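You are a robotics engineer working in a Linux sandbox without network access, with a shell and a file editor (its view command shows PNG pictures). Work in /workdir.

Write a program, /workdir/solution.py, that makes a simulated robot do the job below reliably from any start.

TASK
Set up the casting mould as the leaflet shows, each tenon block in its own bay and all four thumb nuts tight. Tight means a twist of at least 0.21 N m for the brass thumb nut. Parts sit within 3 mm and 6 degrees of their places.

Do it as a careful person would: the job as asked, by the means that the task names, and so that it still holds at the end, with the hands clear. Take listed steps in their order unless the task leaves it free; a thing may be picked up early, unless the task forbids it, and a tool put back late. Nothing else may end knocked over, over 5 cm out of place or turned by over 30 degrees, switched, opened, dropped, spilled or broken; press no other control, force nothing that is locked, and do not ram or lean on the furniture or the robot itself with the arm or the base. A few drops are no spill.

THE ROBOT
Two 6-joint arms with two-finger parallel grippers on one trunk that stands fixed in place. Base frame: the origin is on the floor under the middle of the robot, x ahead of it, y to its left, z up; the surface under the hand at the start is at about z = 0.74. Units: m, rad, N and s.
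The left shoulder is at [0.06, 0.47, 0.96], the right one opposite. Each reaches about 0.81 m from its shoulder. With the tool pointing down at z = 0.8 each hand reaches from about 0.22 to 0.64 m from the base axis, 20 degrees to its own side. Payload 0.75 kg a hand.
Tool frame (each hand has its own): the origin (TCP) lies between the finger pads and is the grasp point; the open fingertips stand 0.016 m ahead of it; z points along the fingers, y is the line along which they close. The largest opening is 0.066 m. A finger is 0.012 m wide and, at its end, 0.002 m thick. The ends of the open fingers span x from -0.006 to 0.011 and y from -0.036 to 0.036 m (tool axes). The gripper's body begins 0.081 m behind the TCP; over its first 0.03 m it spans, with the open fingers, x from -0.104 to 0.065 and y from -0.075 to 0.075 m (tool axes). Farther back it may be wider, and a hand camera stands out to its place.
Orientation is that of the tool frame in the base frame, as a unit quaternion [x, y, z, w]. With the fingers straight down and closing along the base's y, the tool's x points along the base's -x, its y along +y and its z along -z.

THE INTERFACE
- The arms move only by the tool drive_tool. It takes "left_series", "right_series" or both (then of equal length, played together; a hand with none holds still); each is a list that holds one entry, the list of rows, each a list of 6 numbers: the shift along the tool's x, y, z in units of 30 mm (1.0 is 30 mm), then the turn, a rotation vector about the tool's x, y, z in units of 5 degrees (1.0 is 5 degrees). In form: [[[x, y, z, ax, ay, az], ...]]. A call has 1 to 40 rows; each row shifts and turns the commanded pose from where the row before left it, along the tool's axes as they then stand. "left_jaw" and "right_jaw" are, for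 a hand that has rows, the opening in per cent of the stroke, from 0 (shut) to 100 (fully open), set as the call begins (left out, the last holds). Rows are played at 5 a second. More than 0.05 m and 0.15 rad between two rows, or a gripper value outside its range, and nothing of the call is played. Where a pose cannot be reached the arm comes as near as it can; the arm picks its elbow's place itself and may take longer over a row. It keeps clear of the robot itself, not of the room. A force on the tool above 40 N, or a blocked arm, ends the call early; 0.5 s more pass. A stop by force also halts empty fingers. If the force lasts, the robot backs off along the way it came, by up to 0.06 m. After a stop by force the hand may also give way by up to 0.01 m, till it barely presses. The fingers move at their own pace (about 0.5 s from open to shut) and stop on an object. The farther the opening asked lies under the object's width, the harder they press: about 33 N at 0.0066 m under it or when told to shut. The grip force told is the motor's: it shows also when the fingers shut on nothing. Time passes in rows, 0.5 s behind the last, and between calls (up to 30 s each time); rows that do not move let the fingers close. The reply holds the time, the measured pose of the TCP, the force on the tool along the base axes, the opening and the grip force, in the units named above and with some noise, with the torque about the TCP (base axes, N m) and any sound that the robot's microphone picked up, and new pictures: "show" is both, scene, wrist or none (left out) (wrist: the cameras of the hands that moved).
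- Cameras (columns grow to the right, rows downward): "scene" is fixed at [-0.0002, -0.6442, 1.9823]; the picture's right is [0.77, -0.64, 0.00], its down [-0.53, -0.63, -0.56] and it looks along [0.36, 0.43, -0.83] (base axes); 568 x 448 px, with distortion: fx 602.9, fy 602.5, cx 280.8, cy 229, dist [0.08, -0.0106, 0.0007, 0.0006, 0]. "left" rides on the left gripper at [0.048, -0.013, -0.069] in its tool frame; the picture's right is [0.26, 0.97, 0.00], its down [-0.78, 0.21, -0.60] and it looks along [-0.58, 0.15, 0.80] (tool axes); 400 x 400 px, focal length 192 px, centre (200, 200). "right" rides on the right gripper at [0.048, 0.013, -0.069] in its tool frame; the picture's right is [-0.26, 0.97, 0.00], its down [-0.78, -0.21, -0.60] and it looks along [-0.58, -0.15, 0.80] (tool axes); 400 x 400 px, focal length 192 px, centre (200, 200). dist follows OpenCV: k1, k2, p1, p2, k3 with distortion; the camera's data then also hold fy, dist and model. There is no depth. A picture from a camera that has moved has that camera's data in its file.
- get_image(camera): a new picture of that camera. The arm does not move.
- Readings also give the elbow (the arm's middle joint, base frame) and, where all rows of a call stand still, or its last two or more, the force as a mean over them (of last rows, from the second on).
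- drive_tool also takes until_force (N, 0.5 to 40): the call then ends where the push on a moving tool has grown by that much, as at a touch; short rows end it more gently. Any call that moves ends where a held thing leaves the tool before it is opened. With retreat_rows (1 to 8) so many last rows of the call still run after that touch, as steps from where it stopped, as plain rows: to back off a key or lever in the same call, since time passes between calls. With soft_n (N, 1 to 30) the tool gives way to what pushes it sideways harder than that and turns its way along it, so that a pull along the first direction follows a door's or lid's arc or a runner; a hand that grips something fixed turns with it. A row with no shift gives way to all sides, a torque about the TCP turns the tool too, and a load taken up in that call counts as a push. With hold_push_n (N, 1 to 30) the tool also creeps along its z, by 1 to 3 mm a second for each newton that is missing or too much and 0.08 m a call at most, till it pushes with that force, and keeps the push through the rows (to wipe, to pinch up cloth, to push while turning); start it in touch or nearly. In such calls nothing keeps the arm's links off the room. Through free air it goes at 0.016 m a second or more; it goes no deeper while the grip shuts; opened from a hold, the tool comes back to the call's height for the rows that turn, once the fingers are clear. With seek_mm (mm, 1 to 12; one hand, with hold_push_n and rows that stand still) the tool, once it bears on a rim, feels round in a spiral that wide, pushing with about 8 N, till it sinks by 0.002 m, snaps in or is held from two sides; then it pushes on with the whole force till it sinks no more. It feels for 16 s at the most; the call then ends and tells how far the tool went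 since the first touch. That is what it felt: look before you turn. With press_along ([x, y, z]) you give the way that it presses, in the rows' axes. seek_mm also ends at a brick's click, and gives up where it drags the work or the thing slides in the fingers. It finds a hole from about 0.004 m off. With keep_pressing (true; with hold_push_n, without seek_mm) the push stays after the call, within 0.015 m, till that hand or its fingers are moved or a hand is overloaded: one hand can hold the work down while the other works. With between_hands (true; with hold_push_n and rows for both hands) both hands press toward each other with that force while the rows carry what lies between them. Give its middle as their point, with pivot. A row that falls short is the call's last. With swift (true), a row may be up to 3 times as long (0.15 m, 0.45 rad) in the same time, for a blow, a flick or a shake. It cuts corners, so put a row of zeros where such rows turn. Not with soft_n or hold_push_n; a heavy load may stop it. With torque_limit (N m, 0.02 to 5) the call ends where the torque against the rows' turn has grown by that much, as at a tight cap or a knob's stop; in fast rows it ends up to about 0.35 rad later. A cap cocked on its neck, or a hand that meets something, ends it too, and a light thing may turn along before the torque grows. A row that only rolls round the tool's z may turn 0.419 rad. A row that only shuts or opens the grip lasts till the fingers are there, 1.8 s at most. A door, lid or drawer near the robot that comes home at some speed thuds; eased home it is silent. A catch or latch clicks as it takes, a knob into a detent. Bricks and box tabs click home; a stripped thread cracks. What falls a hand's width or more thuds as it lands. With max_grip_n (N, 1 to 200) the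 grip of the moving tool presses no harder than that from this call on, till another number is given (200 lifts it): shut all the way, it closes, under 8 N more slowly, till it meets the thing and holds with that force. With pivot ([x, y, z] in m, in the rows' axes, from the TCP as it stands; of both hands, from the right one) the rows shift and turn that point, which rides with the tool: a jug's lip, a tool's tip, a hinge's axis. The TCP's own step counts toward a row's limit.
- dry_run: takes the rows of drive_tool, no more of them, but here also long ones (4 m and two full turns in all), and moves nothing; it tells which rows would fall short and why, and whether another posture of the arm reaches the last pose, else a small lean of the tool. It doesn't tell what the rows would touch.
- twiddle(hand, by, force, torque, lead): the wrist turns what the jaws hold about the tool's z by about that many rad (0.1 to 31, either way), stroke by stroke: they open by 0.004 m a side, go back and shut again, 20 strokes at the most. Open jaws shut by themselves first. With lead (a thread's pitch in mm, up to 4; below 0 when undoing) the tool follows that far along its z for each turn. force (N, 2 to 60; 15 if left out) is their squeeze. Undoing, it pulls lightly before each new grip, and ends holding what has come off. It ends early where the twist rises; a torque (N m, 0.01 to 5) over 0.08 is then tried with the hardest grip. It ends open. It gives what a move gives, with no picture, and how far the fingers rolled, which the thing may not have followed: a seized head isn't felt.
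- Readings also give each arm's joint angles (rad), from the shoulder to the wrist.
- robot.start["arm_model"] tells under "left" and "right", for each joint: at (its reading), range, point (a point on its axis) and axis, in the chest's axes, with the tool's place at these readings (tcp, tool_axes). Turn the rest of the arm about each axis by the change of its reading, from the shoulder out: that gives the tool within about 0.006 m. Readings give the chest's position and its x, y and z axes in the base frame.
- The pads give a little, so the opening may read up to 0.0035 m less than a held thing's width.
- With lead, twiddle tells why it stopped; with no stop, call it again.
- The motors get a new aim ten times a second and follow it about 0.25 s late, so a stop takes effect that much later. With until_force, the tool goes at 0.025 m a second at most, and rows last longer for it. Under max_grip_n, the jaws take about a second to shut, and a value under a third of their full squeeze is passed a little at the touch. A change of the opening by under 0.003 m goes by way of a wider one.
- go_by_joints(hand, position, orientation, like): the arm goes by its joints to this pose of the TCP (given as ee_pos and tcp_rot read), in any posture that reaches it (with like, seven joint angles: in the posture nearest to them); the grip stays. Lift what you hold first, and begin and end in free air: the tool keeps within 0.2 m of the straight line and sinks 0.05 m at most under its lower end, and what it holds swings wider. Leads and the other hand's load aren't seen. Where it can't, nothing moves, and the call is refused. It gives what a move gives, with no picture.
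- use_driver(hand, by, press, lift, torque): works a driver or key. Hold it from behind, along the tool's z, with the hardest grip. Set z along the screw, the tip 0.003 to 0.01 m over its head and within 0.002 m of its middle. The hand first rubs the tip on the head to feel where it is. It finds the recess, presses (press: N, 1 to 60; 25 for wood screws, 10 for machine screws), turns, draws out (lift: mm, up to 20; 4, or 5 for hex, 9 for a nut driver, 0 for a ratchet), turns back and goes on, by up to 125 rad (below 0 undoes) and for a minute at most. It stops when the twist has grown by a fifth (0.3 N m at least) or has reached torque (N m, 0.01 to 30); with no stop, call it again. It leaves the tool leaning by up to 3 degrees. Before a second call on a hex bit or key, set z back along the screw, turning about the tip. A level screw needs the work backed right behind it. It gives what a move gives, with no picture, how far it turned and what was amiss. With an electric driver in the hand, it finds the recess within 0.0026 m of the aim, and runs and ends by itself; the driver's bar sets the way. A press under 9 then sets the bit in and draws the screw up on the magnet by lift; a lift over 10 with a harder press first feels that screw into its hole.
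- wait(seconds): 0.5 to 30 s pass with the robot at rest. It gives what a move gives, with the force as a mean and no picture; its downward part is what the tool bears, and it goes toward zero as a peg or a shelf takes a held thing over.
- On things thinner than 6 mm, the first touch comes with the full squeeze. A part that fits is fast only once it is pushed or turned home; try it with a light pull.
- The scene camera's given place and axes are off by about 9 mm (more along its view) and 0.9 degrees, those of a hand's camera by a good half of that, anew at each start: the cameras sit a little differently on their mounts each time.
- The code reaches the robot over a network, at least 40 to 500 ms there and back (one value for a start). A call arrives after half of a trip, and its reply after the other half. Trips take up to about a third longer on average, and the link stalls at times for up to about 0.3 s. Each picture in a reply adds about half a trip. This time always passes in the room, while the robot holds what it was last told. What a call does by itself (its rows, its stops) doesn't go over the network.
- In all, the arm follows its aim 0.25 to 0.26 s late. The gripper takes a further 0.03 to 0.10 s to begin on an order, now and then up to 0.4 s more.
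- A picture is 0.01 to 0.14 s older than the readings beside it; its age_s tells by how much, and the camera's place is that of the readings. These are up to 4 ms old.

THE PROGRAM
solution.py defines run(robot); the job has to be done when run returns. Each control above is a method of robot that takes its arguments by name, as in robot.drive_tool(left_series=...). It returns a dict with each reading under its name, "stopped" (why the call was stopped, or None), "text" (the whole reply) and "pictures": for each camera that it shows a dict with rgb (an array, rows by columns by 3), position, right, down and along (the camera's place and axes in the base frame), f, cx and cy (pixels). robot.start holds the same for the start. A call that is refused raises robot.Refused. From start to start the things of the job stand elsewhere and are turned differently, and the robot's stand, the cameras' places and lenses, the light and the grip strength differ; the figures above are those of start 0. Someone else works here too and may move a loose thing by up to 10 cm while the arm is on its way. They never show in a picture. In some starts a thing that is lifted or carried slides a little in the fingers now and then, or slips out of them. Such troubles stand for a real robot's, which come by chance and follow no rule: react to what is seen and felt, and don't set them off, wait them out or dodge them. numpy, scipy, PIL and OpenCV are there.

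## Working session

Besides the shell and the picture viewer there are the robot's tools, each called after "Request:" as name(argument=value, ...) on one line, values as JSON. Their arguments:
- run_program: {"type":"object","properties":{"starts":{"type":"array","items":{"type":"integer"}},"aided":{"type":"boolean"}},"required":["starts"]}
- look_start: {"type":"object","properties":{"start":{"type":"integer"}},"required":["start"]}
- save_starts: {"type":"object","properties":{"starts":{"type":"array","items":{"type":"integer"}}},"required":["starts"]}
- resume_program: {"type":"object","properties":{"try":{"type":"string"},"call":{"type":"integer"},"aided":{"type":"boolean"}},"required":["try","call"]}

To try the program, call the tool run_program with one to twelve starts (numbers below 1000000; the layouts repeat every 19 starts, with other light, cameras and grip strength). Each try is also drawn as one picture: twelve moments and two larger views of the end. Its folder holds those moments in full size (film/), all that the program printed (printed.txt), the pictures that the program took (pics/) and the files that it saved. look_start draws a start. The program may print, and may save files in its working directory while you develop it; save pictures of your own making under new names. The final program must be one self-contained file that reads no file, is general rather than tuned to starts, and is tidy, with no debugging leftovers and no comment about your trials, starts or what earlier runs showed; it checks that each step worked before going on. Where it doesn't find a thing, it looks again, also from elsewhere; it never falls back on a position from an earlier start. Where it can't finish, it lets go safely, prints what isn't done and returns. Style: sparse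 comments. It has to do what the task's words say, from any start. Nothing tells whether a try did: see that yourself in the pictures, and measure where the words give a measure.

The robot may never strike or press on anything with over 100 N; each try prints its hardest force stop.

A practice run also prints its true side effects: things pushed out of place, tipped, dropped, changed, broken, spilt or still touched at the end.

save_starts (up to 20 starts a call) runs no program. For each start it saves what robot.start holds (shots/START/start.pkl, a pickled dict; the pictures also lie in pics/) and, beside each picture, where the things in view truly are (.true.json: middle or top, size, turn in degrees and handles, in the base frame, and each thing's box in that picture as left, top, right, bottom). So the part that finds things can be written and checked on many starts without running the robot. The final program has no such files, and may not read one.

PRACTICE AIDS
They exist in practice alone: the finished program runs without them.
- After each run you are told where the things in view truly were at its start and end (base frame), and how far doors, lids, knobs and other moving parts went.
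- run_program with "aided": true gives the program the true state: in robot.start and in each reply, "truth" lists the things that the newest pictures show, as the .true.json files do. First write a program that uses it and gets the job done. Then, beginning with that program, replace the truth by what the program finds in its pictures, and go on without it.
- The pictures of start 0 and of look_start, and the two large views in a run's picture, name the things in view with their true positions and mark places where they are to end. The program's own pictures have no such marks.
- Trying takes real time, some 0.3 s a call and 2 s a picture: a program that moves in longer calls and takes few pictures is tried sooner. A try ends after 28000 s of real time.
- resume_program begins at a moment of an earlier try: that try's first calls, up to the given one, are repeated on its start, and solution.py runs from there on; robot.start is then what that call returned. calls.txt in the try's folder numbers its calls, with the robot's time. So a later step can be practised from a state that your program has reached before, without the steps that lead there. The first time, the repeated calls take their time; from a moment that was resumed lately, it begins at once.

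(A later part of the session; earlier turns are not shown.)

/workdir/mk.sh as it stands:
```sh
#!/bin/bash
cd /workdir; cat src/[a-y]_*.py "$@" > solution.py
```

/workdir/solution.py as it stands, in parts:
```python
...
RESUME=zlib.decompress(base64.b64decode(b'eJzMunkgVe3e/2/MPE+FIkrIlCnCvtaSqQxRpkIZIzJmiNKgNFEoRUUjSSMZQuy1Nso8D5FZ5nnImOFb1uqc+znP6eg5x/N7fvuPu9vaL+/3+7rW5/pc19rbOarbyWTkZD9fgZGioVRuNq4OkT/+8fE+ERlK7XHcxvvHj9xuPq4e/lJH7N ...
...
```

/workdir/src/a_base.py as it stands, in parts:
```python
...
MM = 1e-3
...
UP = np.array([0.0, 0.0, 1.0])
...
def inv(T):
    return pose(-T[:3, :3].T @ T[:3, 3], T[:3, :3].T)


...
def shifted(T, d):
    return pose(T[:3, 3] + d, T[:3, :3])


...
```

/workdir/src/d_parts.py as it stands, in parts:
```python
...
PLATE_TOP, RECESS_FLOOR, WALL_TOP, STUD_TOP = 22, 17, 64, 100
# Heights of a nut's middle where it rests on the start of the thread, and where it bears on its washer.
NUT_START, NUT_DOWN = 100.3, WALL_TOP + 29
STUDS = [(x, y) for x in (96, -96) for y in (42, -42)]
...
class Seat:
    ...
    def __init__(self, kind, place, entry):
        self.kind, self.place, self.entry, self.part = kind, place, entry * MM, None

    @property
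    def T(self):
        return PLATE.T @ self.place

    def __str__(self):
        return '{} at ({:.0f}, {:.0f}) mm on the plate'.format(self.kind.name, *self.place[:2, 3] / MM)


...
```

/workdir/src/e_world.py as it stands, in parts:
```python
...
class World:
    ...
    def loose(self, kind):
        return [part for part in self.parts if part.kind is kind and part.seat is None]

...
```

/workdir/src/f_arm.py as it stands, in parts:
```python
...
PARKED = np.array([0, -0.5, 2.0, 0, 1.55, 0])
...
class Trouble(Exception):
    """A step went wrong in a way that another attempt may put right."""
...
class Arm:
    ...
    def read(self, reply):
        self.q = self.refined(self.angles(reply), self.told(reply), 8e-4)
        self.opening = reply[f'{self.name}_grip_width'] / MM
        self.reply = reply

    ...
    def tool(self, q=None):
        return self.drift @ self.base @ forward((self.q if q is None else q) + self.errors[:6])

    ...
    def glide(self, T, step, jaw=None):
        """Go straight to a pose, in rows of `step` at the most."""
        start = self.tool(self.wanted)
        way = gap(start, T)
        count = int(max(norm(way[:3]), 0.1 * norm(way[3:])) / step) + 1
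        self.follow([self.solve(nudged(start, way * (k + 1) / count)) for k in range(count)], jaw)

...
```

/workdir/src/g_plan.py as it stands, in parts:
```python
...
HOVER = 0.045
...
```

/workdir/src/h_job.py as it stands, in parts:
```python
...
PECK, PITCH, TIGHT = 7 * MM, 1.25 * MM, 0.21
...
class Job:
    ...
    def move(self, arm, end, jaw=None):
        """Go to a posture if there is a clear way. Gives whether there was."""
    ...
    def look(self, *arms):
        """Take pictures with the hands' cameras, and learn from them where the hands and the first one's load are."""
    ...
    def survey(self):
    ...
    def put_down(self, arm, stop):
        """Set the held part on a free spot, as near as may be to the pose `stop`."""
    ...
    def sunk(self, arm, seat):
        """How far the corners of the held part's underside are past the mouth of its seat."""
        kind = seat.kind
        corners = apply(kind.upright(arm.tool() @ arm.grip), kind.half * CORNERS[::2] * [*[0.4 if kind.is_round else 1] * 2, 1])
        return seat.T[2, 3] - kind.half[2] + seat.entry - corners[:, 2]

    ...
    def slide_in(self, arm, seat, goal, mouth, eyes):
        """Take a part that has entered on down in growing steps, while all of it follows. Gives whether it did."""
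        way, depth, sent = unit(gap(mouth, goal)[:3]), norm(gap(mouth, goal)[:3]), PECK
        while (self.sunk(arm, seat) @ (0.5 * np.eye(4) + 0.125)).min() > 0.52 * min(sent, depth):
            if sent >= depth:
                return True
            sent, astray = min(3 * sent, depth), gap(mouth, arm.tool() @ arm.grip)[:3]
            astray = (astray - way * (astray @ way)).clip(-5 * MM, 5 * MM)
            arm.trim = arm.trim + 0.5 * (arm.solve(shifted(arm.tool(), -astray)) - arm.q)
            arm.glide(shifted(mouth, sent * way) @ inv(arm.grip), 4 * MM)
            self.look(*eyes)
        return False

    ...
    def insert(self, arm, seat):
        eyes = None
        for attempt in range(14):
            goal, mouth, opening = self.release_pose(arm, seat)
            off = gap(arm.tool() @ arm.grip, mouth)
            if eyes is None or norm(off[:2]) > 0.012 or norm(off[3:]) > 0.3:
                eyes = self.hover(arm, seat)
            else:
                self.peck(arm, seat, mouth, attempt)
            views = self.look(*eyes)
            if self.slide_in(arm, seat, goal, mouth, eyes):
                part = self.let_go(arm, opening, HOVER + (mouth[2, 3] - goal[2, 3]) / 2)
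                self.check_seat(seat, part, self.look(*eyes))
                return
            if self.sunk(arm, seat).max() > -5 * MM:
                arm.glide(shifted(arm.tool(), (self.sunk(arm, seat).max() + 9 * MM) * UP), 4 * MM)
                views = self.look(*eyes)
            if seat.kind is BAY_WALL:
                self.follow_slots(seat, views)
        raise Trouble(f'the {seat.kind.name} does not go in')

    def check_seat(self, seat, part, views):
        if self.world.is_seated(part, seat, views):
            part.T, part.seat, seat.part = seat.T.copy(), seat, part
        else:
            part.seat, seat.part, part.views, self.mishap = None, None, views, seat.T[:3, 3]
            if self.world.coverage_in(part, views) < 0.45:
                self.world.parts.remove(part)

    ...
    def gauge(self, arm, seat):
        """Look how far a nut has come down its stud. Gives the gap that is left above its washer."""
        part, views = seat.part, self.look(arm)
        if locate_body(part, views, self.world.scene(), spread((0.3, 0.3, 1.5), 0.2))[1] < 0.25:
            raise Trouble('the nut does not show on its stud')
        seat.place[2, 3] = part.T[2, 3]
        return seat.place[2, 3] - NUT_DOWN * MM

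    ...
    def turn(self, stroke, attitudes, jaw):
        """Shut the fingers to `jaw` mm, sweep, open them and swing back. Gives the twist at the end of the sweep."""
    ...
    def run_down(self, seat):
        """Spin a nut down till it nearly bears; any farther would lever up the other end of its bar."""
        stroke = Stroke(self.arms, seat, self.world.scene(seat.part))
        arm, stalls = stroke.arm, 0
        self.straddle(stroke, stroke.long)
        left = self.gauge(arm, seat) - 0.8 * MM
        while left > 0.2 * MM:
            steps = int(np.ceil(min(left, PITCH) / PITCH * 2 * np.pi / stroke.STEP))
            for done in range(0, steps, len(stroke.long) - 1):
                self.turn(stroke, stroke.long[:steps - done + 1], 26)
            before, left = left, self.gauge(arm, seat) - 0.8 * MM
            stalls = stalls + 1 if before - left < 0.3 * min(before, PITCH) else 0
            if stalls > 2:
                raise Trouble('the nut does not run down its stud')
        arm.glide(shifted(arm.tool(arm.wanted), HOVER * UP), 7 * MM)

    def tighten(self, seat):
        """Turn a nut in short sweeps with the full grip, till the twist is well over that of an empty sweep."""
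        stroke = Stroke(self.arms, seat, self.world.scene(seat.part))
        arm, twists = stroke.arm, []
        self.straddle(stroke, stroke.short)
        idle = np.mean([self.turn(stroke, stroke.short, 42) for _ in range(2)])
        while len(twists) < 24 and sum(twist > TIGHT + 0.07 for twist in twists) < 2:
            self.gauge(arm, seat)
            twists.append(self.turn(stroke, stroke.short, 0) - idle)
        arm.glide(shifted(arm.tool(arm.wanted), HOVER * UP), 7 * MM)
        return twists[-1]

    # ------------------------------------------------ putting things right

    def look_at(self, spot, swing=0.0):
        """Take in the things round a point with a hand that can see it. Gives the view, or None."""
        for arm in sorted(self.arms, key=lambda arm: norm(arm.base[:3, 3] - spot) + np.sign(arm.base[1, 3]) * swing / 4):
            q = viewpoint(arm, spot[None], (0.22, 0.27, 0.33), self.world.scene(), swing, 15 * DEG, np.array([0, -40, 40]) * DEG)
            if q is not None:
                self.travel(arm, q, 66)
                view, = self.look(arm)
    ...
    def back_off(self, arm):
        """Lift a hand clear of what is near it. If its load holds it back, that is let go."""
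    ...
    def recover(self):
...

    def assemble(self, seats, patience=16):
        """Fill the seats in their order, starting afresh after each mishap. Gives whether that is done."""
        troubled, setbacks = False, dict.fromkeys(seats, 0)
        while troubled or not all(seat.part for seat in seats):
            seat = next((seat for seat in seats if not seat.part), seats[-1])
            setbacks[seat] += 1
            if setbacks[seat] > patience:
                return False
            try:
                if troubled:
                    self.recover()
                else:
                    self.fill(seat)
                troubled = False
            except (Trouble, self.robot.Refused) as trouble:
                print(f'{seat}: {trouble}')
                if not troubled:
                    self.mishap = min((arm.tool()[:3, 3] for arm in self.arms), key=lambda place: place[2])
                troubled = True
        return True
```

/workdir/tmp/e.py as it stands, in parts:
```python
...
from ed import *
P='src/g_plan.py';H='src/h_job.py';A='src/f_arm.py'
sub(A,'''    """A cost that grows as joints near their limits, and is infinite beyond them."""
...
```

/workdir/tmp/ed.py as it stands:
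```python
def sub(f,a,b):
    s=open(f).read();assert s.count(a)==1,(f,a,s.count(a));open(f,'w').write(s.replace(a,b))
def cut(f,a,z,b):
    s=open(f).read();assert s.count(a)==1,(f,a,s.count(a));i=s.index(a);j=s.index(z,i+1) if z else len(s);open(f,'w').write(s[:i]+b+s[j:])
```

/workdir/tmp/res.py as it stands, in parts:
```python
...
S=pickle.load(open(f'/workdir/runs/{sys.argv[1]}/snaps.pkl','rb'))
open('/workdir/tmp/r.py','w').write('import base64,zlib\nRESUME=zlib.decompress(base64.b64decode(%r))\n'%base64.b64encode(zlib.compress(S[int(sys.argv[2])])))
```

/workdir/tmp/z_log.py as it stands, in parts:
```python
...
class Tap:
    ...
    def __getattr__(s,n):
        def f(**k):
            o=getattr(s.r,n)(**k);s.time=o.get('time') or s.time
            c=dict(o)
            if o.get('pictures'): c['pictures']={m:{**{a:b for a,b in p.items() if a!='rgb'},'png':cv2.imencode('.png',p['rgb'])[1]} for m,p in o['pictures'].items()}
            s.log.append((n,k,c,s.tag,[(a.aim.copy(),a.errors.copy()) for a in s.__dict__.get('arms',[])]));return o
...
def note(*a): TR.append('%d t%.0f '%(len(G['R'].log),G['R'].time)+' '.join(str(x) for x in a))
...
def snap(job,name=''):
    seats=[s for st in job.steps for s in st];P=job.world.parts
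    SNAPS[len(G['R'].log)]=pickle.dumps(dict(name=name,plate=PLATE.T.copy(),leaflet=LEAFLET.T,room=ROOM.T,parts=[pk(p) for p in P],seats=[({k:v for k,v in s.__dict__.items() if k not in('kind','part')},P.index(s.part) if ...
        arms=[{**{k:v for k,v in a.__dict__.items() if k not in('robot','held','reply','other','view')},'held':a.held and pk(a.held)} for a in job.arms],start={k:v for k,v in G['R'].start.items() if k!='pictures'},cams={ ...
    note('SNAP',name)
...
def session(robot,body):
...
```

```bash
cd /workdir; sed -n 1,100p src/g_plan.py; tail -n 32 tmp/z_log.py; cat tmp/t2.py tmp/n3.py
```

```text
# ---------------------------------------------------------------- planning

# The wall on the left and the plate that carries the arms, in the base frame.
ROOM = Body(Shape().span((0, 1000), (640, 800), (700, 1400), 'none').span((-200, 196), (-700, 700), (700, 846), 'none'))
HANDS = {}
FOREARM_POINTS = np.array(list(itertools.product((-35, 35), (-35, 35), range(0, 301, 50)))) * MM


def hand_at(T, opening):
    key = int(round(opening))
    if key not in HANDS:
        HANDS[key] = hand_points(key)
    return apply(T, HANDS[key])


def leaning(heading, tilt, roll=0.0):
    return rot_z(heading) @ rot_y(-tilt) @ DOWN @ rot_z(roll)


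def room_at(arm, q, opening, scene, most=0.03):
    """Clearance of the hand and its load in a posture."""
    T = arm.tool(q)
    points = np.vstack([hand_at(T, opening), apply(arm.links(q)[1], FOREARM_POINTS)])
    if arm.held:
        points = np.vstack([points, apply(T @ arm.grip, np.vstack([arm.held.kind.rim, arm.held.kind.skin]))])
    return clearance(points, scene + [ROOM], most)


def route(arm, start, end, opening, scene, margin=0.025):
    """Postures that lead from one to another clear of everything, or None."""
    ends = [room_at(arm, q, opening, scene) for q in (start, end)]
    places = [arm.tool(q)[:3, 3] for q in (start, end)]

    def is_clear(a, b):
        for q in ramp(a, b, 0.018):
            away = [norm(arm.tool(q)[:3, 3] - place) for place in places]
            wanted = min(margin, *(room - 3 * MM + 0.15 * d for room, d in zip(ends, away)))
            if room_at(arm, q, opening, scene, wanted + MM) < wanted:
                return False
        return True

    def drawn_in(q, share):
        return np.r_[q[0], q[1:3] + share * (PARKED[1:3] + [0.2, 0.3] - q[1:3]), q[3:]]

    def raised(q, angle):
        return q - [0, angle, 0, 0, 0, 0]

    middle = (start + end) / 2
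    ways = [[]] + [[raised(middle, a)] for a in (0.08, 0.2)]
    ways += [[raised(start, a), raised(end, a)] for a in (0.1, 0.2)]
    for share, a in itertools.product((0.25, 0.5, 1.0), (0.0, 0.15)):
        ways += [[drawn_in(raised(q, a), share) for q in vias] for vias in ([middle], [start, end])]
        ways += [[raised(start, 0.15), drawn_in(start, share), drawn_in(end, share), raised(end, 0.15)]] * (a > 0)
    for vias in ways:
        stations = [start] + vias + [end]
        if all(is_clear(a, b) for a, b in zip(stations, stations[1:])):
            return stations[1:]
    return None


def in_sight(arm, q, sights, scene):
    """The share of some points that the hand's camera would see from a posture."""
    camera = arm.camera(q)[0]
    local = apply(inv(camera), sights)
    framed = (np.abs(local[:, 0]) < 0.8 * local[:, 2]) & (np.abs(local[:, 1] + 0.4 * local[:, 2]) < 0.48 * local[:, 2])
    return np.mean(framed & (cast(scene, camera[:3, 3], sights - camera[:3, 3])[0] > 1 - 0.012 / local[:, 2]))


def viewpoint(arm, sights, distances, scene, swing=0.0, tilt=10 * DEG, rolls=(0.0,), across=np.zeros(3)):
    """A posture from which the hand's camera sees some points, looking across a direction if it can, or None."""
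    target, camera = np.mean(sights, 0), nudged(arm.mount, arm.errors[12:])
    toward = target - arm.base[:3, 3]
    swings, tilts, rolls, distances = np.array(list(itertools.product(
        np.arange(-90, 91, 15) * DEG, np.arange(-30, 61, 10) * DEG, rolls, distances))).T
    R = np.array([leaning(np.arctan2(toward[1], toward[0]) + a, b, c) for a, b, c in zip(swings, tilts, rolls)])
    spots = apply(camera, distances[:, None] * unit(np.array([0, -0.3, 1])))
    poses = poses_of(target - np.einsum('nij,nj->ni', R, spots), R)
    q = arm.solve(poses)
    cost = strain(q) + 2 * (swings - swing) ** 2 + 2 * (tilts - tilt) ** 2 + 0.3 * rolls ** 2 + 12 * (distances - distances.min())
    cost += 5 * (unit(target - (poses @ camera)[:, :3, 3]) @ across) ** 2
    best = (np.inf, None)
    for k in np.argsort(cost)[:250]:
        if cost[k] >= best[0]:
            break
        if room_at(arm, q[k], 66, scene) > 0.028:
            seen = in_sight(arm, q[k], sights, scene)
            if seen and cost[k] + 5 * (1 - seen) < best[0]:
                best = (cost[k] + 5 * (1 - seen), q[k])
    return best[1]


BULK = hand_points(10)[ConvexHull(hand_points(10)).vertices]
SKEWS = list(itertools.product((0, -7, 7), repeat=2))
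HOVER = 0.045


class Grasps:
    """The ways to hold a kind of part: the tool's poses in the part's frame, the widths in mm, and costs."""

    def __init__(self, kind):
    p=Part(KINDS[d['kind']],d['T']);p.__dict__.update({k:v for k,v in d.items() if k!='kind'});return p
def unsnap(job,S):
    PLATE.T[:]=S.get('plate',np.eye(4));LEAFLET.T,ROOM.T=S['leaflet'],S['room'];job.world.parts=P=[up(d) for d in S['parts']]
    for s,(d,k) in zip([s for st in job.steps for s in st],S['seats']):
        s.__dict__.update({a:b for a,b in d.items() if a not in('entry',) and (k is not None or s.kind is not NUT)})
        if k is not None: s.part=P[k];P[k].seat=s
    for a,d in zip(job.arms,S['arms']): a.__dict__.update(d);a.held=d['held'] and up(d['held'])
def session(robot,body):
    R=Tap(robot);G['R']=R
    if RESUME:
        S=pickle.loads(RESUME);R.start={**S['start'],'pictures':S['cams']}
    job=Job(R);R.arms=job.arms;t=_t.process_time()
    if RESUME: unsnap(job,S)
    import builtins;globals()['print']=lambda *a:None if 'mm on the plate:' in str(a[0]) else note('PRINT',*a)
    try: body(job)
    except Exception as e: note(traceback.format_exc()[-900:]);builtins.print('EXC',repr(e))
    builtins.print('seated',sum(s.part is not None for st in job.steps for s in st),'troubles',sum('TROUBLE' in l for l in TR),'cpu %.0f'%(_t.process_time()-t))
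    R.save(looks=LOOKS,views=[pack(v) for v in G.get('V',[])]);open('trace.txt','w').write('\n'.join(TR)+'\n');pickle.dump(SNAPS,open('snaps.pkl','wb'))
hook(Job,'survey',after=lambda j,V:(G.update(V=V),note('survey',[len(a.fixes) for a in j.arms],[len(j.world.loose(k)) for k in KINDS])))

def _tw(a,r):
    x=a.reply;n=a.name;G['tw']='tw%.2f Mz%.2f F%s w%.1f g%.0f'%(r,x[n+'_torque'][2],np.round(x[n+'_wrist_force']).astype(int).tolist(),a.opening,x[n+'_grip_force']);G['tp']=apply(a.tool(),PINCH)
    G['tw']+=' '.join(l for l in x['text'].split('\n') if not l.startswith(('left','right','time','chest')))
hook(Arm,'twist',after=_tw)
def _turn(j,r,st,att,jaw):
    spot=st.seat.T[:3,3]+4*MM*UP;note('  turn',len(att)-1,jaw,G['tw'],'end',mm(G['tp']-spot),'back',mm(apply(st.arm.tool(),PINCH)-spot))
hook(Job,'turn',after=_turn)
hook(Job,'gauge',after=lambda j,r,a,s:note('  gap',mm(r,2),mm(s.part.T[:2,3]-s.T[:2,3])))
hook(Stroke,'__init__',after=lambda s,r,*a:note('NUT',s.arm.name[0].upper(),'/%.0f'%np.degrees(np.arccos(min(1,-s.long[0][2,2]))),'arc%.0f'%((len(s.long)-1)*7.5)))
hook(Job,'run_down',lambda s,seat:snap(s,'run '+str(seat)))
hook(Job,'tighten',lambda s,seat:snap(s,'tighten '+str(seat)),lambda s,r,seat:note('NUT twist %.2f'%r))
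hook(Job,'inspect',lambda s:G.update(insp=1),lambda s,r:G.update(insp=0))
def body(job):
    if not RESUME: job.survey()
    job.assemble(job.seats[:15],6)
    snap(job,'nuts')
def run(robot): session(robot,body)
def body(job):
    nuts=job.steps[-1]
    for seat in (nuts[1],nuts[3]):
        job.assemble([seat],4)
        job.run_down(seat)
    for seat in (nuts[1],nuts[3])*2: job.tighten(seat)
    snap(job,'end')
def run(robot): session(robot,body)
```

```bash
cd /workdir; sed -n 150,419p src/e_world.py
```

```text
    _, fit = locate_camera(view, FURNITURE, spread(10, 0.9))
    ahead = view.project([[0, 0, 0], [0, 0.1, 0], [0, -0.1, 0]])
    view.T = told
    middle, left, right = view.on_level(ahead, TRAY_HEIGHT)
    return pose(middle, rot_z(np.arctan2(right[0] - left[0], left[1] - right[1]))), fit


class World:
    """What is known of the things on the table."""

    def __init__(self):
        self.parts = []

    def scene(self, *without):
        return [body for body in FURNITURE + self.parts if body not in without]

    def loose(self, kind):
        return [part for part in self.parts if part.kind is kind and part.seat is None]

    def find_leaflet(self, views):
        strip = np.array([(0, y, h) for y in range(-205, 206, 10) for h in (-12, 8, 20, 40)]) * MM @ LEAFLET_LEAN.T
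        sign = np.tile([-1, 1, 1, 1], len(strip) // 4)
        seen = [(view, view.render(self.scene(LEAFLET, TABLE))[0]) for view in views]

        def merit(x):
            points = strip @ turns_by(x[:, 2:] * UP).transpose(0, 2, 1) + (x * [1, 1, 0] - 7 * MM * UP)[:, None]
            total = 0
            for view, depth in seen:
                pixel = view.project(points)
                u, v = np.rint(pixel).astype(int).clip(0, view.size - 1).transpose(2, 0, 1)
                total += (view.hues['pale'][v, u] * sign * view.inside(pixel) * np.isinf(depth[v // 2, u // 2])).sum(1)
            return total

        x, _ = climb(merit, (0.2, 0.0, 0.0), np.array([0.015, 0.1, 3 * DEG]), 600, 7)
        LEAFLET.T = pose((*x[:2], -7 * MM), rot_z(x[2]))
        locate_body(LEAFLET, views, self.scene(), spread((5, 8, 1), (0.1, 0.5, 1.2)))

    def coverage(self, part, view):
        """The share of a part's visible outline that has its hue, and that outline's area."""
        hue = view.hues[part.kind.hue]
        points = apply(part.T, part.kind.skin)
        facing = ((part.kind.normals @ part.T[:3, :3].T) * (view.T[:3, 3] - points)).sum(1)
        z = (points - view.T[:3, 3]) @ view.T[:3, 2]
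        pixel = view.project(points)
        seen = (facing > 0) & view.inside(pixel, 1) & (z > 0.02)
        if seen.any():
            seen[seen] = cast(self.scene(part) + view.hand, view.T[:3, 3], points[seen] - view.T[:3, 3])[0] > 0.99
        if not seen.any():
            return 0.0, 0.0
        area = (part.kind.areas * facing * view.focus[0] ** 2 / z ** 3)[seen]
        x, y = np.rint(pixel[seen]).astype(int).T
        return np.average(hue[y, x] > 0, weights=area * (0.1 + np.abs(hue[y, x]))), area.sum()

    def coverage_in(self, part, views):
        share, area = np.array([self.coverage(part, view) for view in views]).T
        return share @ area / max(area.sum(), 1)

    def missing(self):
        return [kind for kind in KINDS if sum(part.kind is kind for part in self.parts) < kind.count]

    def check_racks(self, views):
        for kind, T in RACKED:
            self.parts.append(Part(kind, T.copy()))
        for part in self.parts[::-1]:
            part.fit, part.racked = locate_body(part, views, self.scene(), spread((1, 2, 0.2), (0.3, 0.3, 0.7)))[1], True
            if part.fit < 0.22 or self.coverage_in(part, views) < 0.4:
                self.parts.remove(part)

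    def absorb(self, view, *spared):
        """Forget the parts that a view shows to be gone, and add those that it shows anew."""
        for part in [part for part in self.parts if part.seat is None and part not in spared]:
            share, area = self.coverage(part, view)
            distance = norm(part.T[:3, 3] - view.T[:3, 3])
            if area > max(2 * part.kind.quarter * (view.focus[0] / distance) ** 2, 60) and distance < 0.45:
                if share < 0.2:
                    self.parts.remove(part)
                elif len(part.views) == 1:
                    self.refit(part, part.views + [view])
        self.discover(view, [kind for kind in KINDS if sum(part.kind is kind and (part.racked or bool(part.seat)) for part in self.parts) < kind.count])

    def discover(self, view, kinds):
        scene = self.scene()
        depth, owner = view.render(scene)
        hit = view.T[:3, 3] + view.rays(np.indices(depth.shape)[::-1].reshape(2, -1).T * 2 + 0.5) * depth.reshape(-1, 1).clip(0, 9)
        near = ((hit > [-0.3, -0.66, -0.02]) & (hit < [0.36, 0.5, 0.2])).all(1).reshape(depth.shape)
        barred = ~near | (owner >= len(scene)) | (owner == scene.index(LEAFLET))
        for hue in ('blue', 'green', 'red', 'pale', 'gold'):
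            if hue not in [kind.hue for kind in kinds]:
                continue
            alike = [k for k, body in enumerate(scene) if body in STUD_BODIES
                     or isinstance(body, Part) and (body.kind.hue == hue or hue in ('pale', 'gold'))]
            known = cv2.dilate((barred | np.isin(owner, alike)).astype(np.uint8), np.ones((3, 3))).repeat(2, 0).repeat(2, 1) > 0
            evidence = np.where(known, view.hues[hue].clip(max=0), view.hues[hue])
            count, labels, stats, centres = cv2.connectedComponentsWithStats(
                cv2.morphologyEx((evidence > 0.1).astype(np.uint8), cv2.MORPH_OPEN, np.ones((2, 2))))
            for k in sorted(range(1, count), key=lambda k: -stats[k, 4])[:10]:
                blob = np.argwhere((labels == k) & (evidence > 0))[:, ::-1]
                for _ in range(3):
                    part = self.explain(view, [kind for kind in kinds if kind.hue == hue], blob, evidence, depth) if len(blob) > 14 else None
                    if part is None:
                        break
                    hull = cv2.convexHull(np.rint(view.project(apply(part.T, part.kind.rim))).clip(-9999, 9999).astype(np.int32))
                    taken = cv2.dilate(cv2.fillConvexPoly(np.zeros(evidence.shape, np.uint8), hull, 1), np.ones((5, 5))) > 0
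                    evidence[taken] = evidence[taken].clip(max=0)
                    blob = blob[evidence[blob[:, 1], blob[:, 0]] > 0]

    def explain(self, view, kinds, blob, evidence, depth):
        """Add the resting part that best covers a blob of unexplained pixels, if any does."""
        middle = blob[norm(blob - blob.mean(0), axis=1).argmin()]
        ray, distance = view.rays(middle)[0], depth[middle[1] // 2, middle[0] // 2]
        foot, scale = view.T[:3, 3] + ray * distance, (view.focus[0] / distance) ** 2
        kinds = [kind for kind in kinds if len(blob) > 0.8 * kind.quarter * scale]
        if not kinds:
            return None
        ground, seen, found = Ground(self.scene(), foot), [(view, cv2.GaussianBlur(evidence, (0, 0), 0.8), depth)], []
        for kind in kinds:
            for R in kind.rests:
                T = best_resting(kind, R, foot + ray * kind.depth(R) / ray[2], ground, seen)
                score, area = overlaps(kind, T[None], seen)[:, 0]
                if score > max(0.3 * area, 10) and area > 1.2 * kind.quarter * scale:
                    found.append((score * (1 if R is kind.rests[0] else 0.85), kind, T))
        if not found:
            return None
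        _, kind, T = max(found, key=lambda entry: entry[0])
        part, before = Part(kind, T), self.parts
        rivals = self.crossing(part)
        if any(rival.seat or rival.kind.quarter > kind.quarter for rival in rivals):
            return None
        self.parts = [other for other in before if other not in rivals] + [part]
        if self.refit(part, [view]) < max([0.15] + [0.8 * rival.fit for rival in rivals if rival.kind is kind]):
            self.parts = before
            return None
        return part

    def crossing(self, part):
        """The other parts that would share a part's space."""
        return [other for other in self.parts if other is not part and any(
            clearance(apply(a.T, a.kind.skin * 0.6), [b]) < 0 for a, b in ((part, other), (other, part)))]

    def review(self, views, parts=None):
        """Fit each loose part to the views that show it best, and drop the doubtful and the surplus ones."""
        for part in parts or [part for part in self.parts if part.seat is None and not part.racked]:
            share, area = np.array([self.coverage(part, view) for view in views]).T
            best = [views[k] for k in np.argsort(-area)[:4] if area[k] > 0.08 * area.max()]
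            if not best or self.refit(part, best, thorough=True) < 0.15 or self.coverage_in(part, views) < 0.4:
                self.parts.remove(part)
        self.prune()

    def prune(self):
        for part in sorted(self.parts, key=lambda part: part.fit):
            surplus = sum(other.kind is part.kind for other in self.parts) > part.kind.count
            if part.seat is None and not part.racked and (surplus or self.crossing(part)):
                self.parts.remove(part)

    def refit(self, part, views, thorough=False):
        """Sharpen a loose part's pose in some views. Gives the support that its edges find."""
        kind, scene, start = part.kind, self.scene(), part.T
        part.views, part.racked = views, False
        ground, slant, results = Ground(self.scene(part), start[:3, 3]), np.clip(0.2 / kind.half.max(), 2, 15), []

        def is_level(T):
            return np.ptp(ground(T[:3, 3] + (kind.rim @ T[:3, :3].T) * np.linspace(0.3, 1, 4)[:, None, None])) < 2 * MM

        def settle(T):
            part.T = lying_flat(kind, T, ground)
            fit = locate_body(part, views, scene, spread((3, 3, 0.3), (0.2, 0.2, slant)))[1]
            results.append((fit, 0.06 * is_level(part.T) + 0.03 * (part.T[2, 2] > 0.9), part.T))
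            return fit * is_level(part.T)

        def polish(T):
            part.T = T
            fit = locate_body(part, views, scene, spread(2, slant * 0.4))[1]
            results.append((fit, -0.25 * is_level(part.T), part.T))

        if settle(start) < 0.45 or thorough:
            seen = [(view, *self.evidence_for(part, view)) for view in views]
            rested = [best_resting(kind, R, start[:3, 3], ground, seen) for R in kind.rests]
            order = np.argsort(-overlaps(kind, np.array(rested), seen)[0])
            for T in rested + [rested[0] @ pose(R=rot_z(np.pi / (1 + (kind in BLOCKS))))] * (kind in BLOCKS + [END_WALL]):
                settle(T)
            if not all(map(is_level, [start, rested[0]])) or max(result[0] for result in results) < 0.3:
                polish(start)
                for T in (start, rested[0], rested[order[0] or order[1]]):
                    polish(best_leaning(kind, T, slant * DEG, ground, seen))
            scores = overlaps(kind, np.array([T for *_, T in results]), seen)[0]
            results = [(fit, bonus + score / max(scores.max(), 1), T) for (fit, bonus, T), score in zip(results, scores)]
        part.fit, _, T = max(results, key=lambda result: result[0] + result[1])
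        part.T = kind.upright(T)
        if kind in BLOCKS and abs(T[2, 0]) < 0.7:
            top = max((kind.upright(T @ pose(R=rot_x(a))) for a in (0, np.pi / 2)), key=lambda face: face[2, 2])
            part.T = top @ pose(R=rot_x(np.pi / 2 * (self.stripes(top, part.views) > 0.03)))
        return part.fit

    def confirm(self, part, view):
        """Refit a loose part with a close view. Gives whether it is still about there."""
        share, area = self.coverage(part, view)
        if area < 150:
            return True
        if share > 0.65:
            if part.racked:
                locate_body(part, [view], self.scene(), spread((1, 1, 0.2), (0.3, 0.3, 0.7)))
            else:
                self.refit(part, [view] + part.views[:2])
            if self.support(part, view) > 0.3 and self.coverage(part, view)[0] > 0.7:
                return True
        if share > 0.2 and self.refit(part, [view], thorough=True) > 0.2 and self.coverage(part, view)[0] > 0.6:
            return True
        self.parts.remove(part)
        return False

    def support(self, body, view):
        """How well a body's edges lie on those of a picture, from 0 to 1."""
        edges = Edges(view, [body], self.scene(body) + [body] + view.hand, 3.0).search(3)
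        fit = (edges.score * np.exp(-0.5 * (edges.offset / edges.slack / 0.8) ** 2)).max(1, initial=0)
        return float(np.average(fit, weights=edges.weight)) if len(fit) else 0.0

    def judge(self, part, views, fits, poses):
        """Merits of some poses of a part, from the support of their edges and the hue within their outlines."""
        score, area = np.zeros((2, len(poses)))
        for view in views:
            evidence, depth = self.evidence_for(part, view)
            for k, T in enumerate(poses):
                shown = view.render([Body(part.shape, T)])[0] < depth
                score[k], area[k] = score[k] + evidence[::2, ::2][shown].sum(), area[k] + shown.sum()
        return fits + score / max(area.mean(), 30) * (0.1 if part.kind.hue in ('pale', 'gold') else 0.5)

    def is_seated(self, part, seat, views):
        """Whether a part is in a seat, as it is unless the views show it elsewhere or not at all."""
        kind, believed, slant = part.kind, part.T, np.clip(0.1 / part.kind.half.max(), 1, 5)
        part.T = seat.T.copy()
        if sum(self.coverage(part, view)[1] for view in views) < 120:
            return True
        found = []
        for T, cov in ((seat.T, spread((0.7, 0.7, 0.2), 0.3 * slant)), (believed, spread(3, 2 * slant))):
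            part.T = T.copy()
            found.append((locate_body(part, views, self.scene(), cov)[1], part.T))
        part.T = found[0][1]
        shown = self.coverage_in(part, views) > 0.45
        if not shown or found[0][0] < 0.25:
            part.T = believed
            found.append((self.refit(part, views, thorough=True), part.T))
        merits = self.judge(part, views, *zip(*found))
        merits[0] += 0.08 if shown else -1
        part.fit, part.T = found[merits.argmax()]
        return shown and norm(apply(kind.nearest(part.T, seat.T), kind.rim) - apply(seat.T, kind.rim), axis=1).max() < 3 * MM

    def evidence_for(self, part, view):
        """A view's evidence for a part, less what other parts account for, and the depth of what may hide it."""
        scene = self.scene(part, TABLE)
        depth, owner = view.render(scene)
        hue = view.hues[part.kind.hue]
        alike = [k for k, body in enumerate(scene) if body is LEAFLET or body in self.parts and body.kind.hue == part.kind.hue]
        known = np.isin(owner, alike).repeat(2, 0).repeat(2, 1)
        return cv2.GaussianBlur(np.where(known, hue.clip(max=0), hue), (0, 0), 0.8), depth

    @staticmethod
    def stripes(T, views):
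        """Contrast of the plies across a block's upper face. They show on its sides, not on its top."""
        grid = np.dstack([*np.meshgrid(np.linspace(-15, 15, 9), np.linspace(-11, 11, 33), indexing='ij'), np.full((9, 33), 16)])
        points, found = apply(T, grid * MM), [0.0]
        for view in views:
            to_face, pixels = points.reshape(-1, 3) - view.T[:3, 3], view.project(points)
            if view.inside(pixels).all() and norm(pixels[4, 0] - pixels[4, -1]) > 12:
                if (cast(view.hand, view.T[:3, 3], to_face)[0] > 1).all():
                    profile = np.median(np.log(view.colours(pixels) + 12).mean(2), 0)
                    ticks = np.arange(len(profile))
                    found.append((profile - np.polyval(np.polyfit(ticks, profile, 1), ticks)).std())
        return np.median(found[1:] or found)
```

```bash
cd /workdir; cat tmp/ed.py; cat > tmp/e1.py <<'EOF'
import sys; sys.path.insert(0,'/workdir/tmp')
from ed import *
sub('src/d_parts.py',"NUT_START, NUT_DOWN = 100.3, WALL_TOP + 29","NUT_START, NUT_DOWN = 100.3, 92.6")
sub('src/d_parts.py','''        self.kind, self.place, self.entry, self.part = kind, place, entry * MM, None
''','''        self.kind, self.home, self.entry = kind, place, entry * MM
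        self.clear()

    def clear(self):
        """`stage` counts what was done to a nut: run down, tightened, and found tight after the others."""
        self.place, self.part, self.stage = self.home.copy(), None, 0
''')
sub('src/d_parts.py',"*self.place[:2, 3] / MM)","*self.home[:2, 3] / MM)")
f='src/h_job.py'
sub(f,'''            if sent >= depth:
                return True
''','''            if sent >= depth or self.sunk(arm, seat).min() > depth - 1.5 * MM:
                return True
''')
sub(f,'''            views = self.look(*eyes)
            if self.slide_in(''','''            before, views = inv(PLATE.T), self.look(*eyes)
            goal, mouth = PLATE.T @ before @ np.array([goal, mouth])
            if self.slide_in(''')
sub(f,'''            part.seat, seat.part, part.views, self.mishap = None, None, views, seat.T[:3, 3]
''','''            part.seat, part.views, self.mishap = None, views, seat.T[:3, 3]
            seat.clear()
''')
sub(f,'''            if stalls > 2:
                raise Trouble('the nut does not run down its stud')
        arm.glide(shifted(arm.tool(arm.wanted), HOVER * UP), 7 * MM)
''','''            if stalls > 1 and left < 2.5 * MM:
                break
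            if stalls > 2:
                raise Trouble('the nut does not run down its stud')
        seat.stage = 1
        arm.glide(shifted(arm.tool(arm.wanted), HOVER * UP), 7 * MM)
''')
cut(f,'''        while len(twists) < 24 and sum''','''    # ------------------------------------------------ putting things right''','''        while len(twists) < 2 or min(twists[-2:]) < TIGHT + (0.07 if len(twists) < 12 else 0.03):
            if len(twists) == 24:
                raise Trouble(f'the twist gets no higher than {np.median(twists[-5:]):.2f} N m')
            self.gauge(arm, seat)
            twists.append(self.turn(stroke, stroke.short, 0) - idle)
        seat.stage, seat.twist = seat.stage + 1, np.mean(twists[-2:])
        arm.glide(shifted(arm.tool(arm.wanted), HOVER * UP), 7 * MM)

''')
s=open(f).read()
i=s.index("    def assemble(self")
s=s[:i]+'''    def to_do(self):
        """What is left to do, in order, as pairs of an action and a seat. The nuts are tightened crosswise."""
        tasks, nuts = [], [self.steps[-1][k] for k in (0, 3, 1, 2)]
        for seat in self.seats:
            tasks += [(self.fill, seat)] * (not seat.part) + [(self.run_down, seat)] * (seat in nuts and not seat.stage)
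        return tasks + [(self.tighten, seat) for stage in (2, 3) for seat in nuts if seat.stage < stage]

    def assemble(self, patience=16):
        """Do the steps in their order, taking stock after each mishap, till one has been tried too often."""
        troubled, tries = False, collections.Counter()
        while self.to_do():
            action, seat = task = self.to_do()[0]
            tries[task] += 1
            if tries[task] > patience:
                return
            try:
                if troubled:
                    self.recover()
                else:
                    action(seat)
                troubled = False
            except (Trouble, self.robot.Refused) as trouble:
                print(f'{seat}: {trouble}')
                if not troubled:
                    self.mishap = min((arm.tool()[:3, 3] for arm in self.arms), key=lambda place: place[2])
                troubled = True

    def withdraw(self):
        """Leave both hands empty and clear of the work."""
        for arm in self.arms * 2:
            with contextlib.suppress(Trouble, self.robot.Refused):
                self.back_off(arm)
                if arm.held:
                    self.put_down(arm, None)
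                self.move(arm, PARKED)

    def report(self):
        for seat in self.seats:
            if not seat.part:
                print(f'Not done: the {seat} is not in place.')
            elif seat.kind is NUT:
                print(f'The {seat} is tight at {seat.twist:.2f} N m.' if seat.stage > 1 else f'Not done: the {seat} is loose.')
'''
open(f,'w').write(s)
open('src/i_run.py','w').write('''

def run(robot):
    job = Job(robot)
    try:
        job.survey()
        job.assemble()
    except (Trouble, robot.Refused) as trouble:
        print(f'Stopped: {trouble}')
    job.withdraw()
    job.report()
''')
EOF
python3 tmp/e1.py; sed -n 1,20p src/a_base.py; grep -n "def snap" -A8 tmp/z_log.py | cut -c1-330; cat tmp/sm.py tmp/res.py
```

```text
def sub(f,a,b):
    s=open(f).read();assert s.count(a)==1,(f,a,s.count(a));open(f,'w').write(s.replace(a,b))
def cut(f,a,z,b):
    s=open(f).read();assert s.count(a)==1,(f,a,s.count(a));i=s.index(a);j=s.index(z,i+1) if z else len(s);open(f,'w').write(s[:i]+b+s[j:])
"""Set up the casting mould: tenon blocks, end walls, bay walls, clamp bars, washers and thumb nuts."""
import contextlib
import itertools

import cv2
import numpy as np
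from scipy.linalg import block_diag
from scipy.spatial import ConvexHull
from scipy.spatial.transform import Rotation

MM = 1e-3
DEG = np.pi / 180
UP = np.array([0.0, 0.0, 1.0])
norm = np.linalg.norm
RANDOM = np.random.default_rng(0)


# ---------------------------------------------------------------- poses

def rot_x(a):
60:def snap(job,name=''):
61-    seats=[s for st in job.steps for s in st];P=job.world.parts
62-    SNAPS[len(G['R'].log)]=pickle.dumps(dict(name=name,plate=PLATE.T.copy(),leaflet=LEAFLET.T,room=ROOM.T,parts=[pk(p) for p in P],seats=[({k:v for k,v in s.__dict__.items() if k not in('kind','part')},P.index(s.part) if s.part in P else None) for s in seats],
63-        arms=[{**{k:v for k,v in a.__dict__.items() if k not in('robot','held','reply','other','view')},'held':a.held and pk(a.held)} for a in job.arms],start={k:v for k,v in G['R'].start.items() if k!='pictures'},cams={n:{**p,'rgb':np.zeros((2,2,3),np.uint8)} for n,p in G['R'].start['pictures'].items()}))
64-    note('SNAP',name)
65-def up(d):
66-    p=Part(KINDS[d['kind']],d['T']);p.__dict__.update({k:v for k,v in d.items() if k!='kind'});return p
67-def unsnap(job,S):
68-    PLATE.T[:]=S.get('plate',np.eye(4));LEAFLET.T,ROOM.T=S['leaflet'],S['room'];job.world.parts=P=[up(d) for d in S['parts']]
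import sys,re
for d in sys.argv[1:]:
    print('==',d);cur=None;rows=[]
    for l in open(f'/workdir/runs/{d}/trace.txt'):
        m=re.match(r'(\d+) t(\d+) (.*)',l)
        if not m:
            if 'Error' in l or 'File' in l: rows.append([0,0,'   '+l.strip()[-110:],0,''])
            continue
        c,t,x=int(m[1]),int(m[2]),m[3].strip()
        if x.startswith('SNAP'): cur=[c,t,re.sub(r' tenon block| mm on the plate| at|clamp |thumb ','',x[5:]),0,''];rows.append(cur)
        elif cur is None: continue
        elif x.startswith('peck'): cur[3]+=1
        elif x.startswith('plan'): cur[4]+=' '+' '.join(re.findall(r'(left|right) (c\S+) (lean\S+).* (\w+)$',x)[0]).replace('left','L').replace('right','R').replace('lean','/').replace(' direct','')
        elif x.startswith('TROUBLE'): cur[4]+=' !'+x[8:70]
        elif x.startswith('NOT SEATED'): cur[4]+=' NOTSEATED'
        elif x.startswith('SEATED') and '+' not in cur[4][-1:]: cur[4]+=' +'
        elif x.startswith('search '): cur[4]+=' '+x
        elif x.startswith('NUT'): cur[4]+=' '+x[4:]
    for r in rows: print(r[0],'t%d'%r[1],r[2],'p%d'%r[3] if r[3] else '',r[4])
import pickle,sys,base64,zlib
S=pickle.load(open(f'/workdir/runs/{sys.argv[1]}/snaps.pkl','rb'))
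open('/workdir/tmp/r.py','w').write('import base64,zlib\nRESUME=zlib.decompress(base64.b64decode(%r))\n'%base64.b64encode(zlib.compress(S[int(sys.argv[2])])))
```

```bash
cd /workdir; df -h /workdir | tail -1; du -sh runs; du -sh runs/021_start1/*; python3 - <<'EOF'
import sys; sys.path.insert(0,'/workdir/tmp')
from ed import *
sub('src/a_base.py',"import contextlib\n","import collections\nimport contextlib\n")
f='tmp/z_log.py'
sub(f,"""{**{a:b for a,b in p.items() if a!='rgb'},'png':cv2.imencode('.png',p['rgb'])[1]} for m""","""{a:b for a,b in p.items() if a!='rgb'} for m""")
sub(f,"""            o=getattr(s.r,n)(**k);""","""            if s.time>G.get('cap',9e9): raise TimeoutError('cap')
            o=getattr(s.r,n)(**k);""")
sub(f,"lambda s,r,seat:note('NUT twist %.2f'%r))","lambda s,r,seat:note('NUT twist %.2f'%seat.twist))")
sub(f,"""builtins.print('seated',sum(s.part is not None for st in job.steps for s in st),""","""builtins.print('seated',sum(s.part is not None for st in job.steps for s in st),'stages',[s.stage for s in job.steps[-1]],""")
sub(f,"""globals()['print']=lambda *a:None if 'mm on the plate:' in str(a[0]) else note('PRINT',*a)""","""globals()['print']=lambda *a:None if 'mm on the plate:' in str(a[0]) else note('PRINT',*a)""")
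open('tmp/full.py','w').write('''G['cap']=3300
def body(job):
    if not RESUME: job.survey()
    job.assemble(10)
    snap(job,'end')
    job.withdraw(); job.report()
def run(robot): session(robot,body)
''')
EOF
./mk.sh tmp/z_log.py tmp/full.py; python3 -c "
import ast;ast.parse(open('/workdir/solution.py').read())"; python3 -m pyflakes solution.py 2>/dev/null | head
```

```text
/dev/vda        252G  4.5G   77G   6% /
3.1G	runs
16K	runs/021_start1/calls.txt
2.5M	runs/021_start1/film
1.3M	runs/021_start1/film.png
98M	runs/021_start1/log.pkl
47M	runs/021_start1/pics
4.0K	runs/021_start1/printed.txt
1.1M	runs/021_start1/snaps.pkl
120K	runs/021_start1/solution.py
36K	runs/021_start1/trace.txt
```

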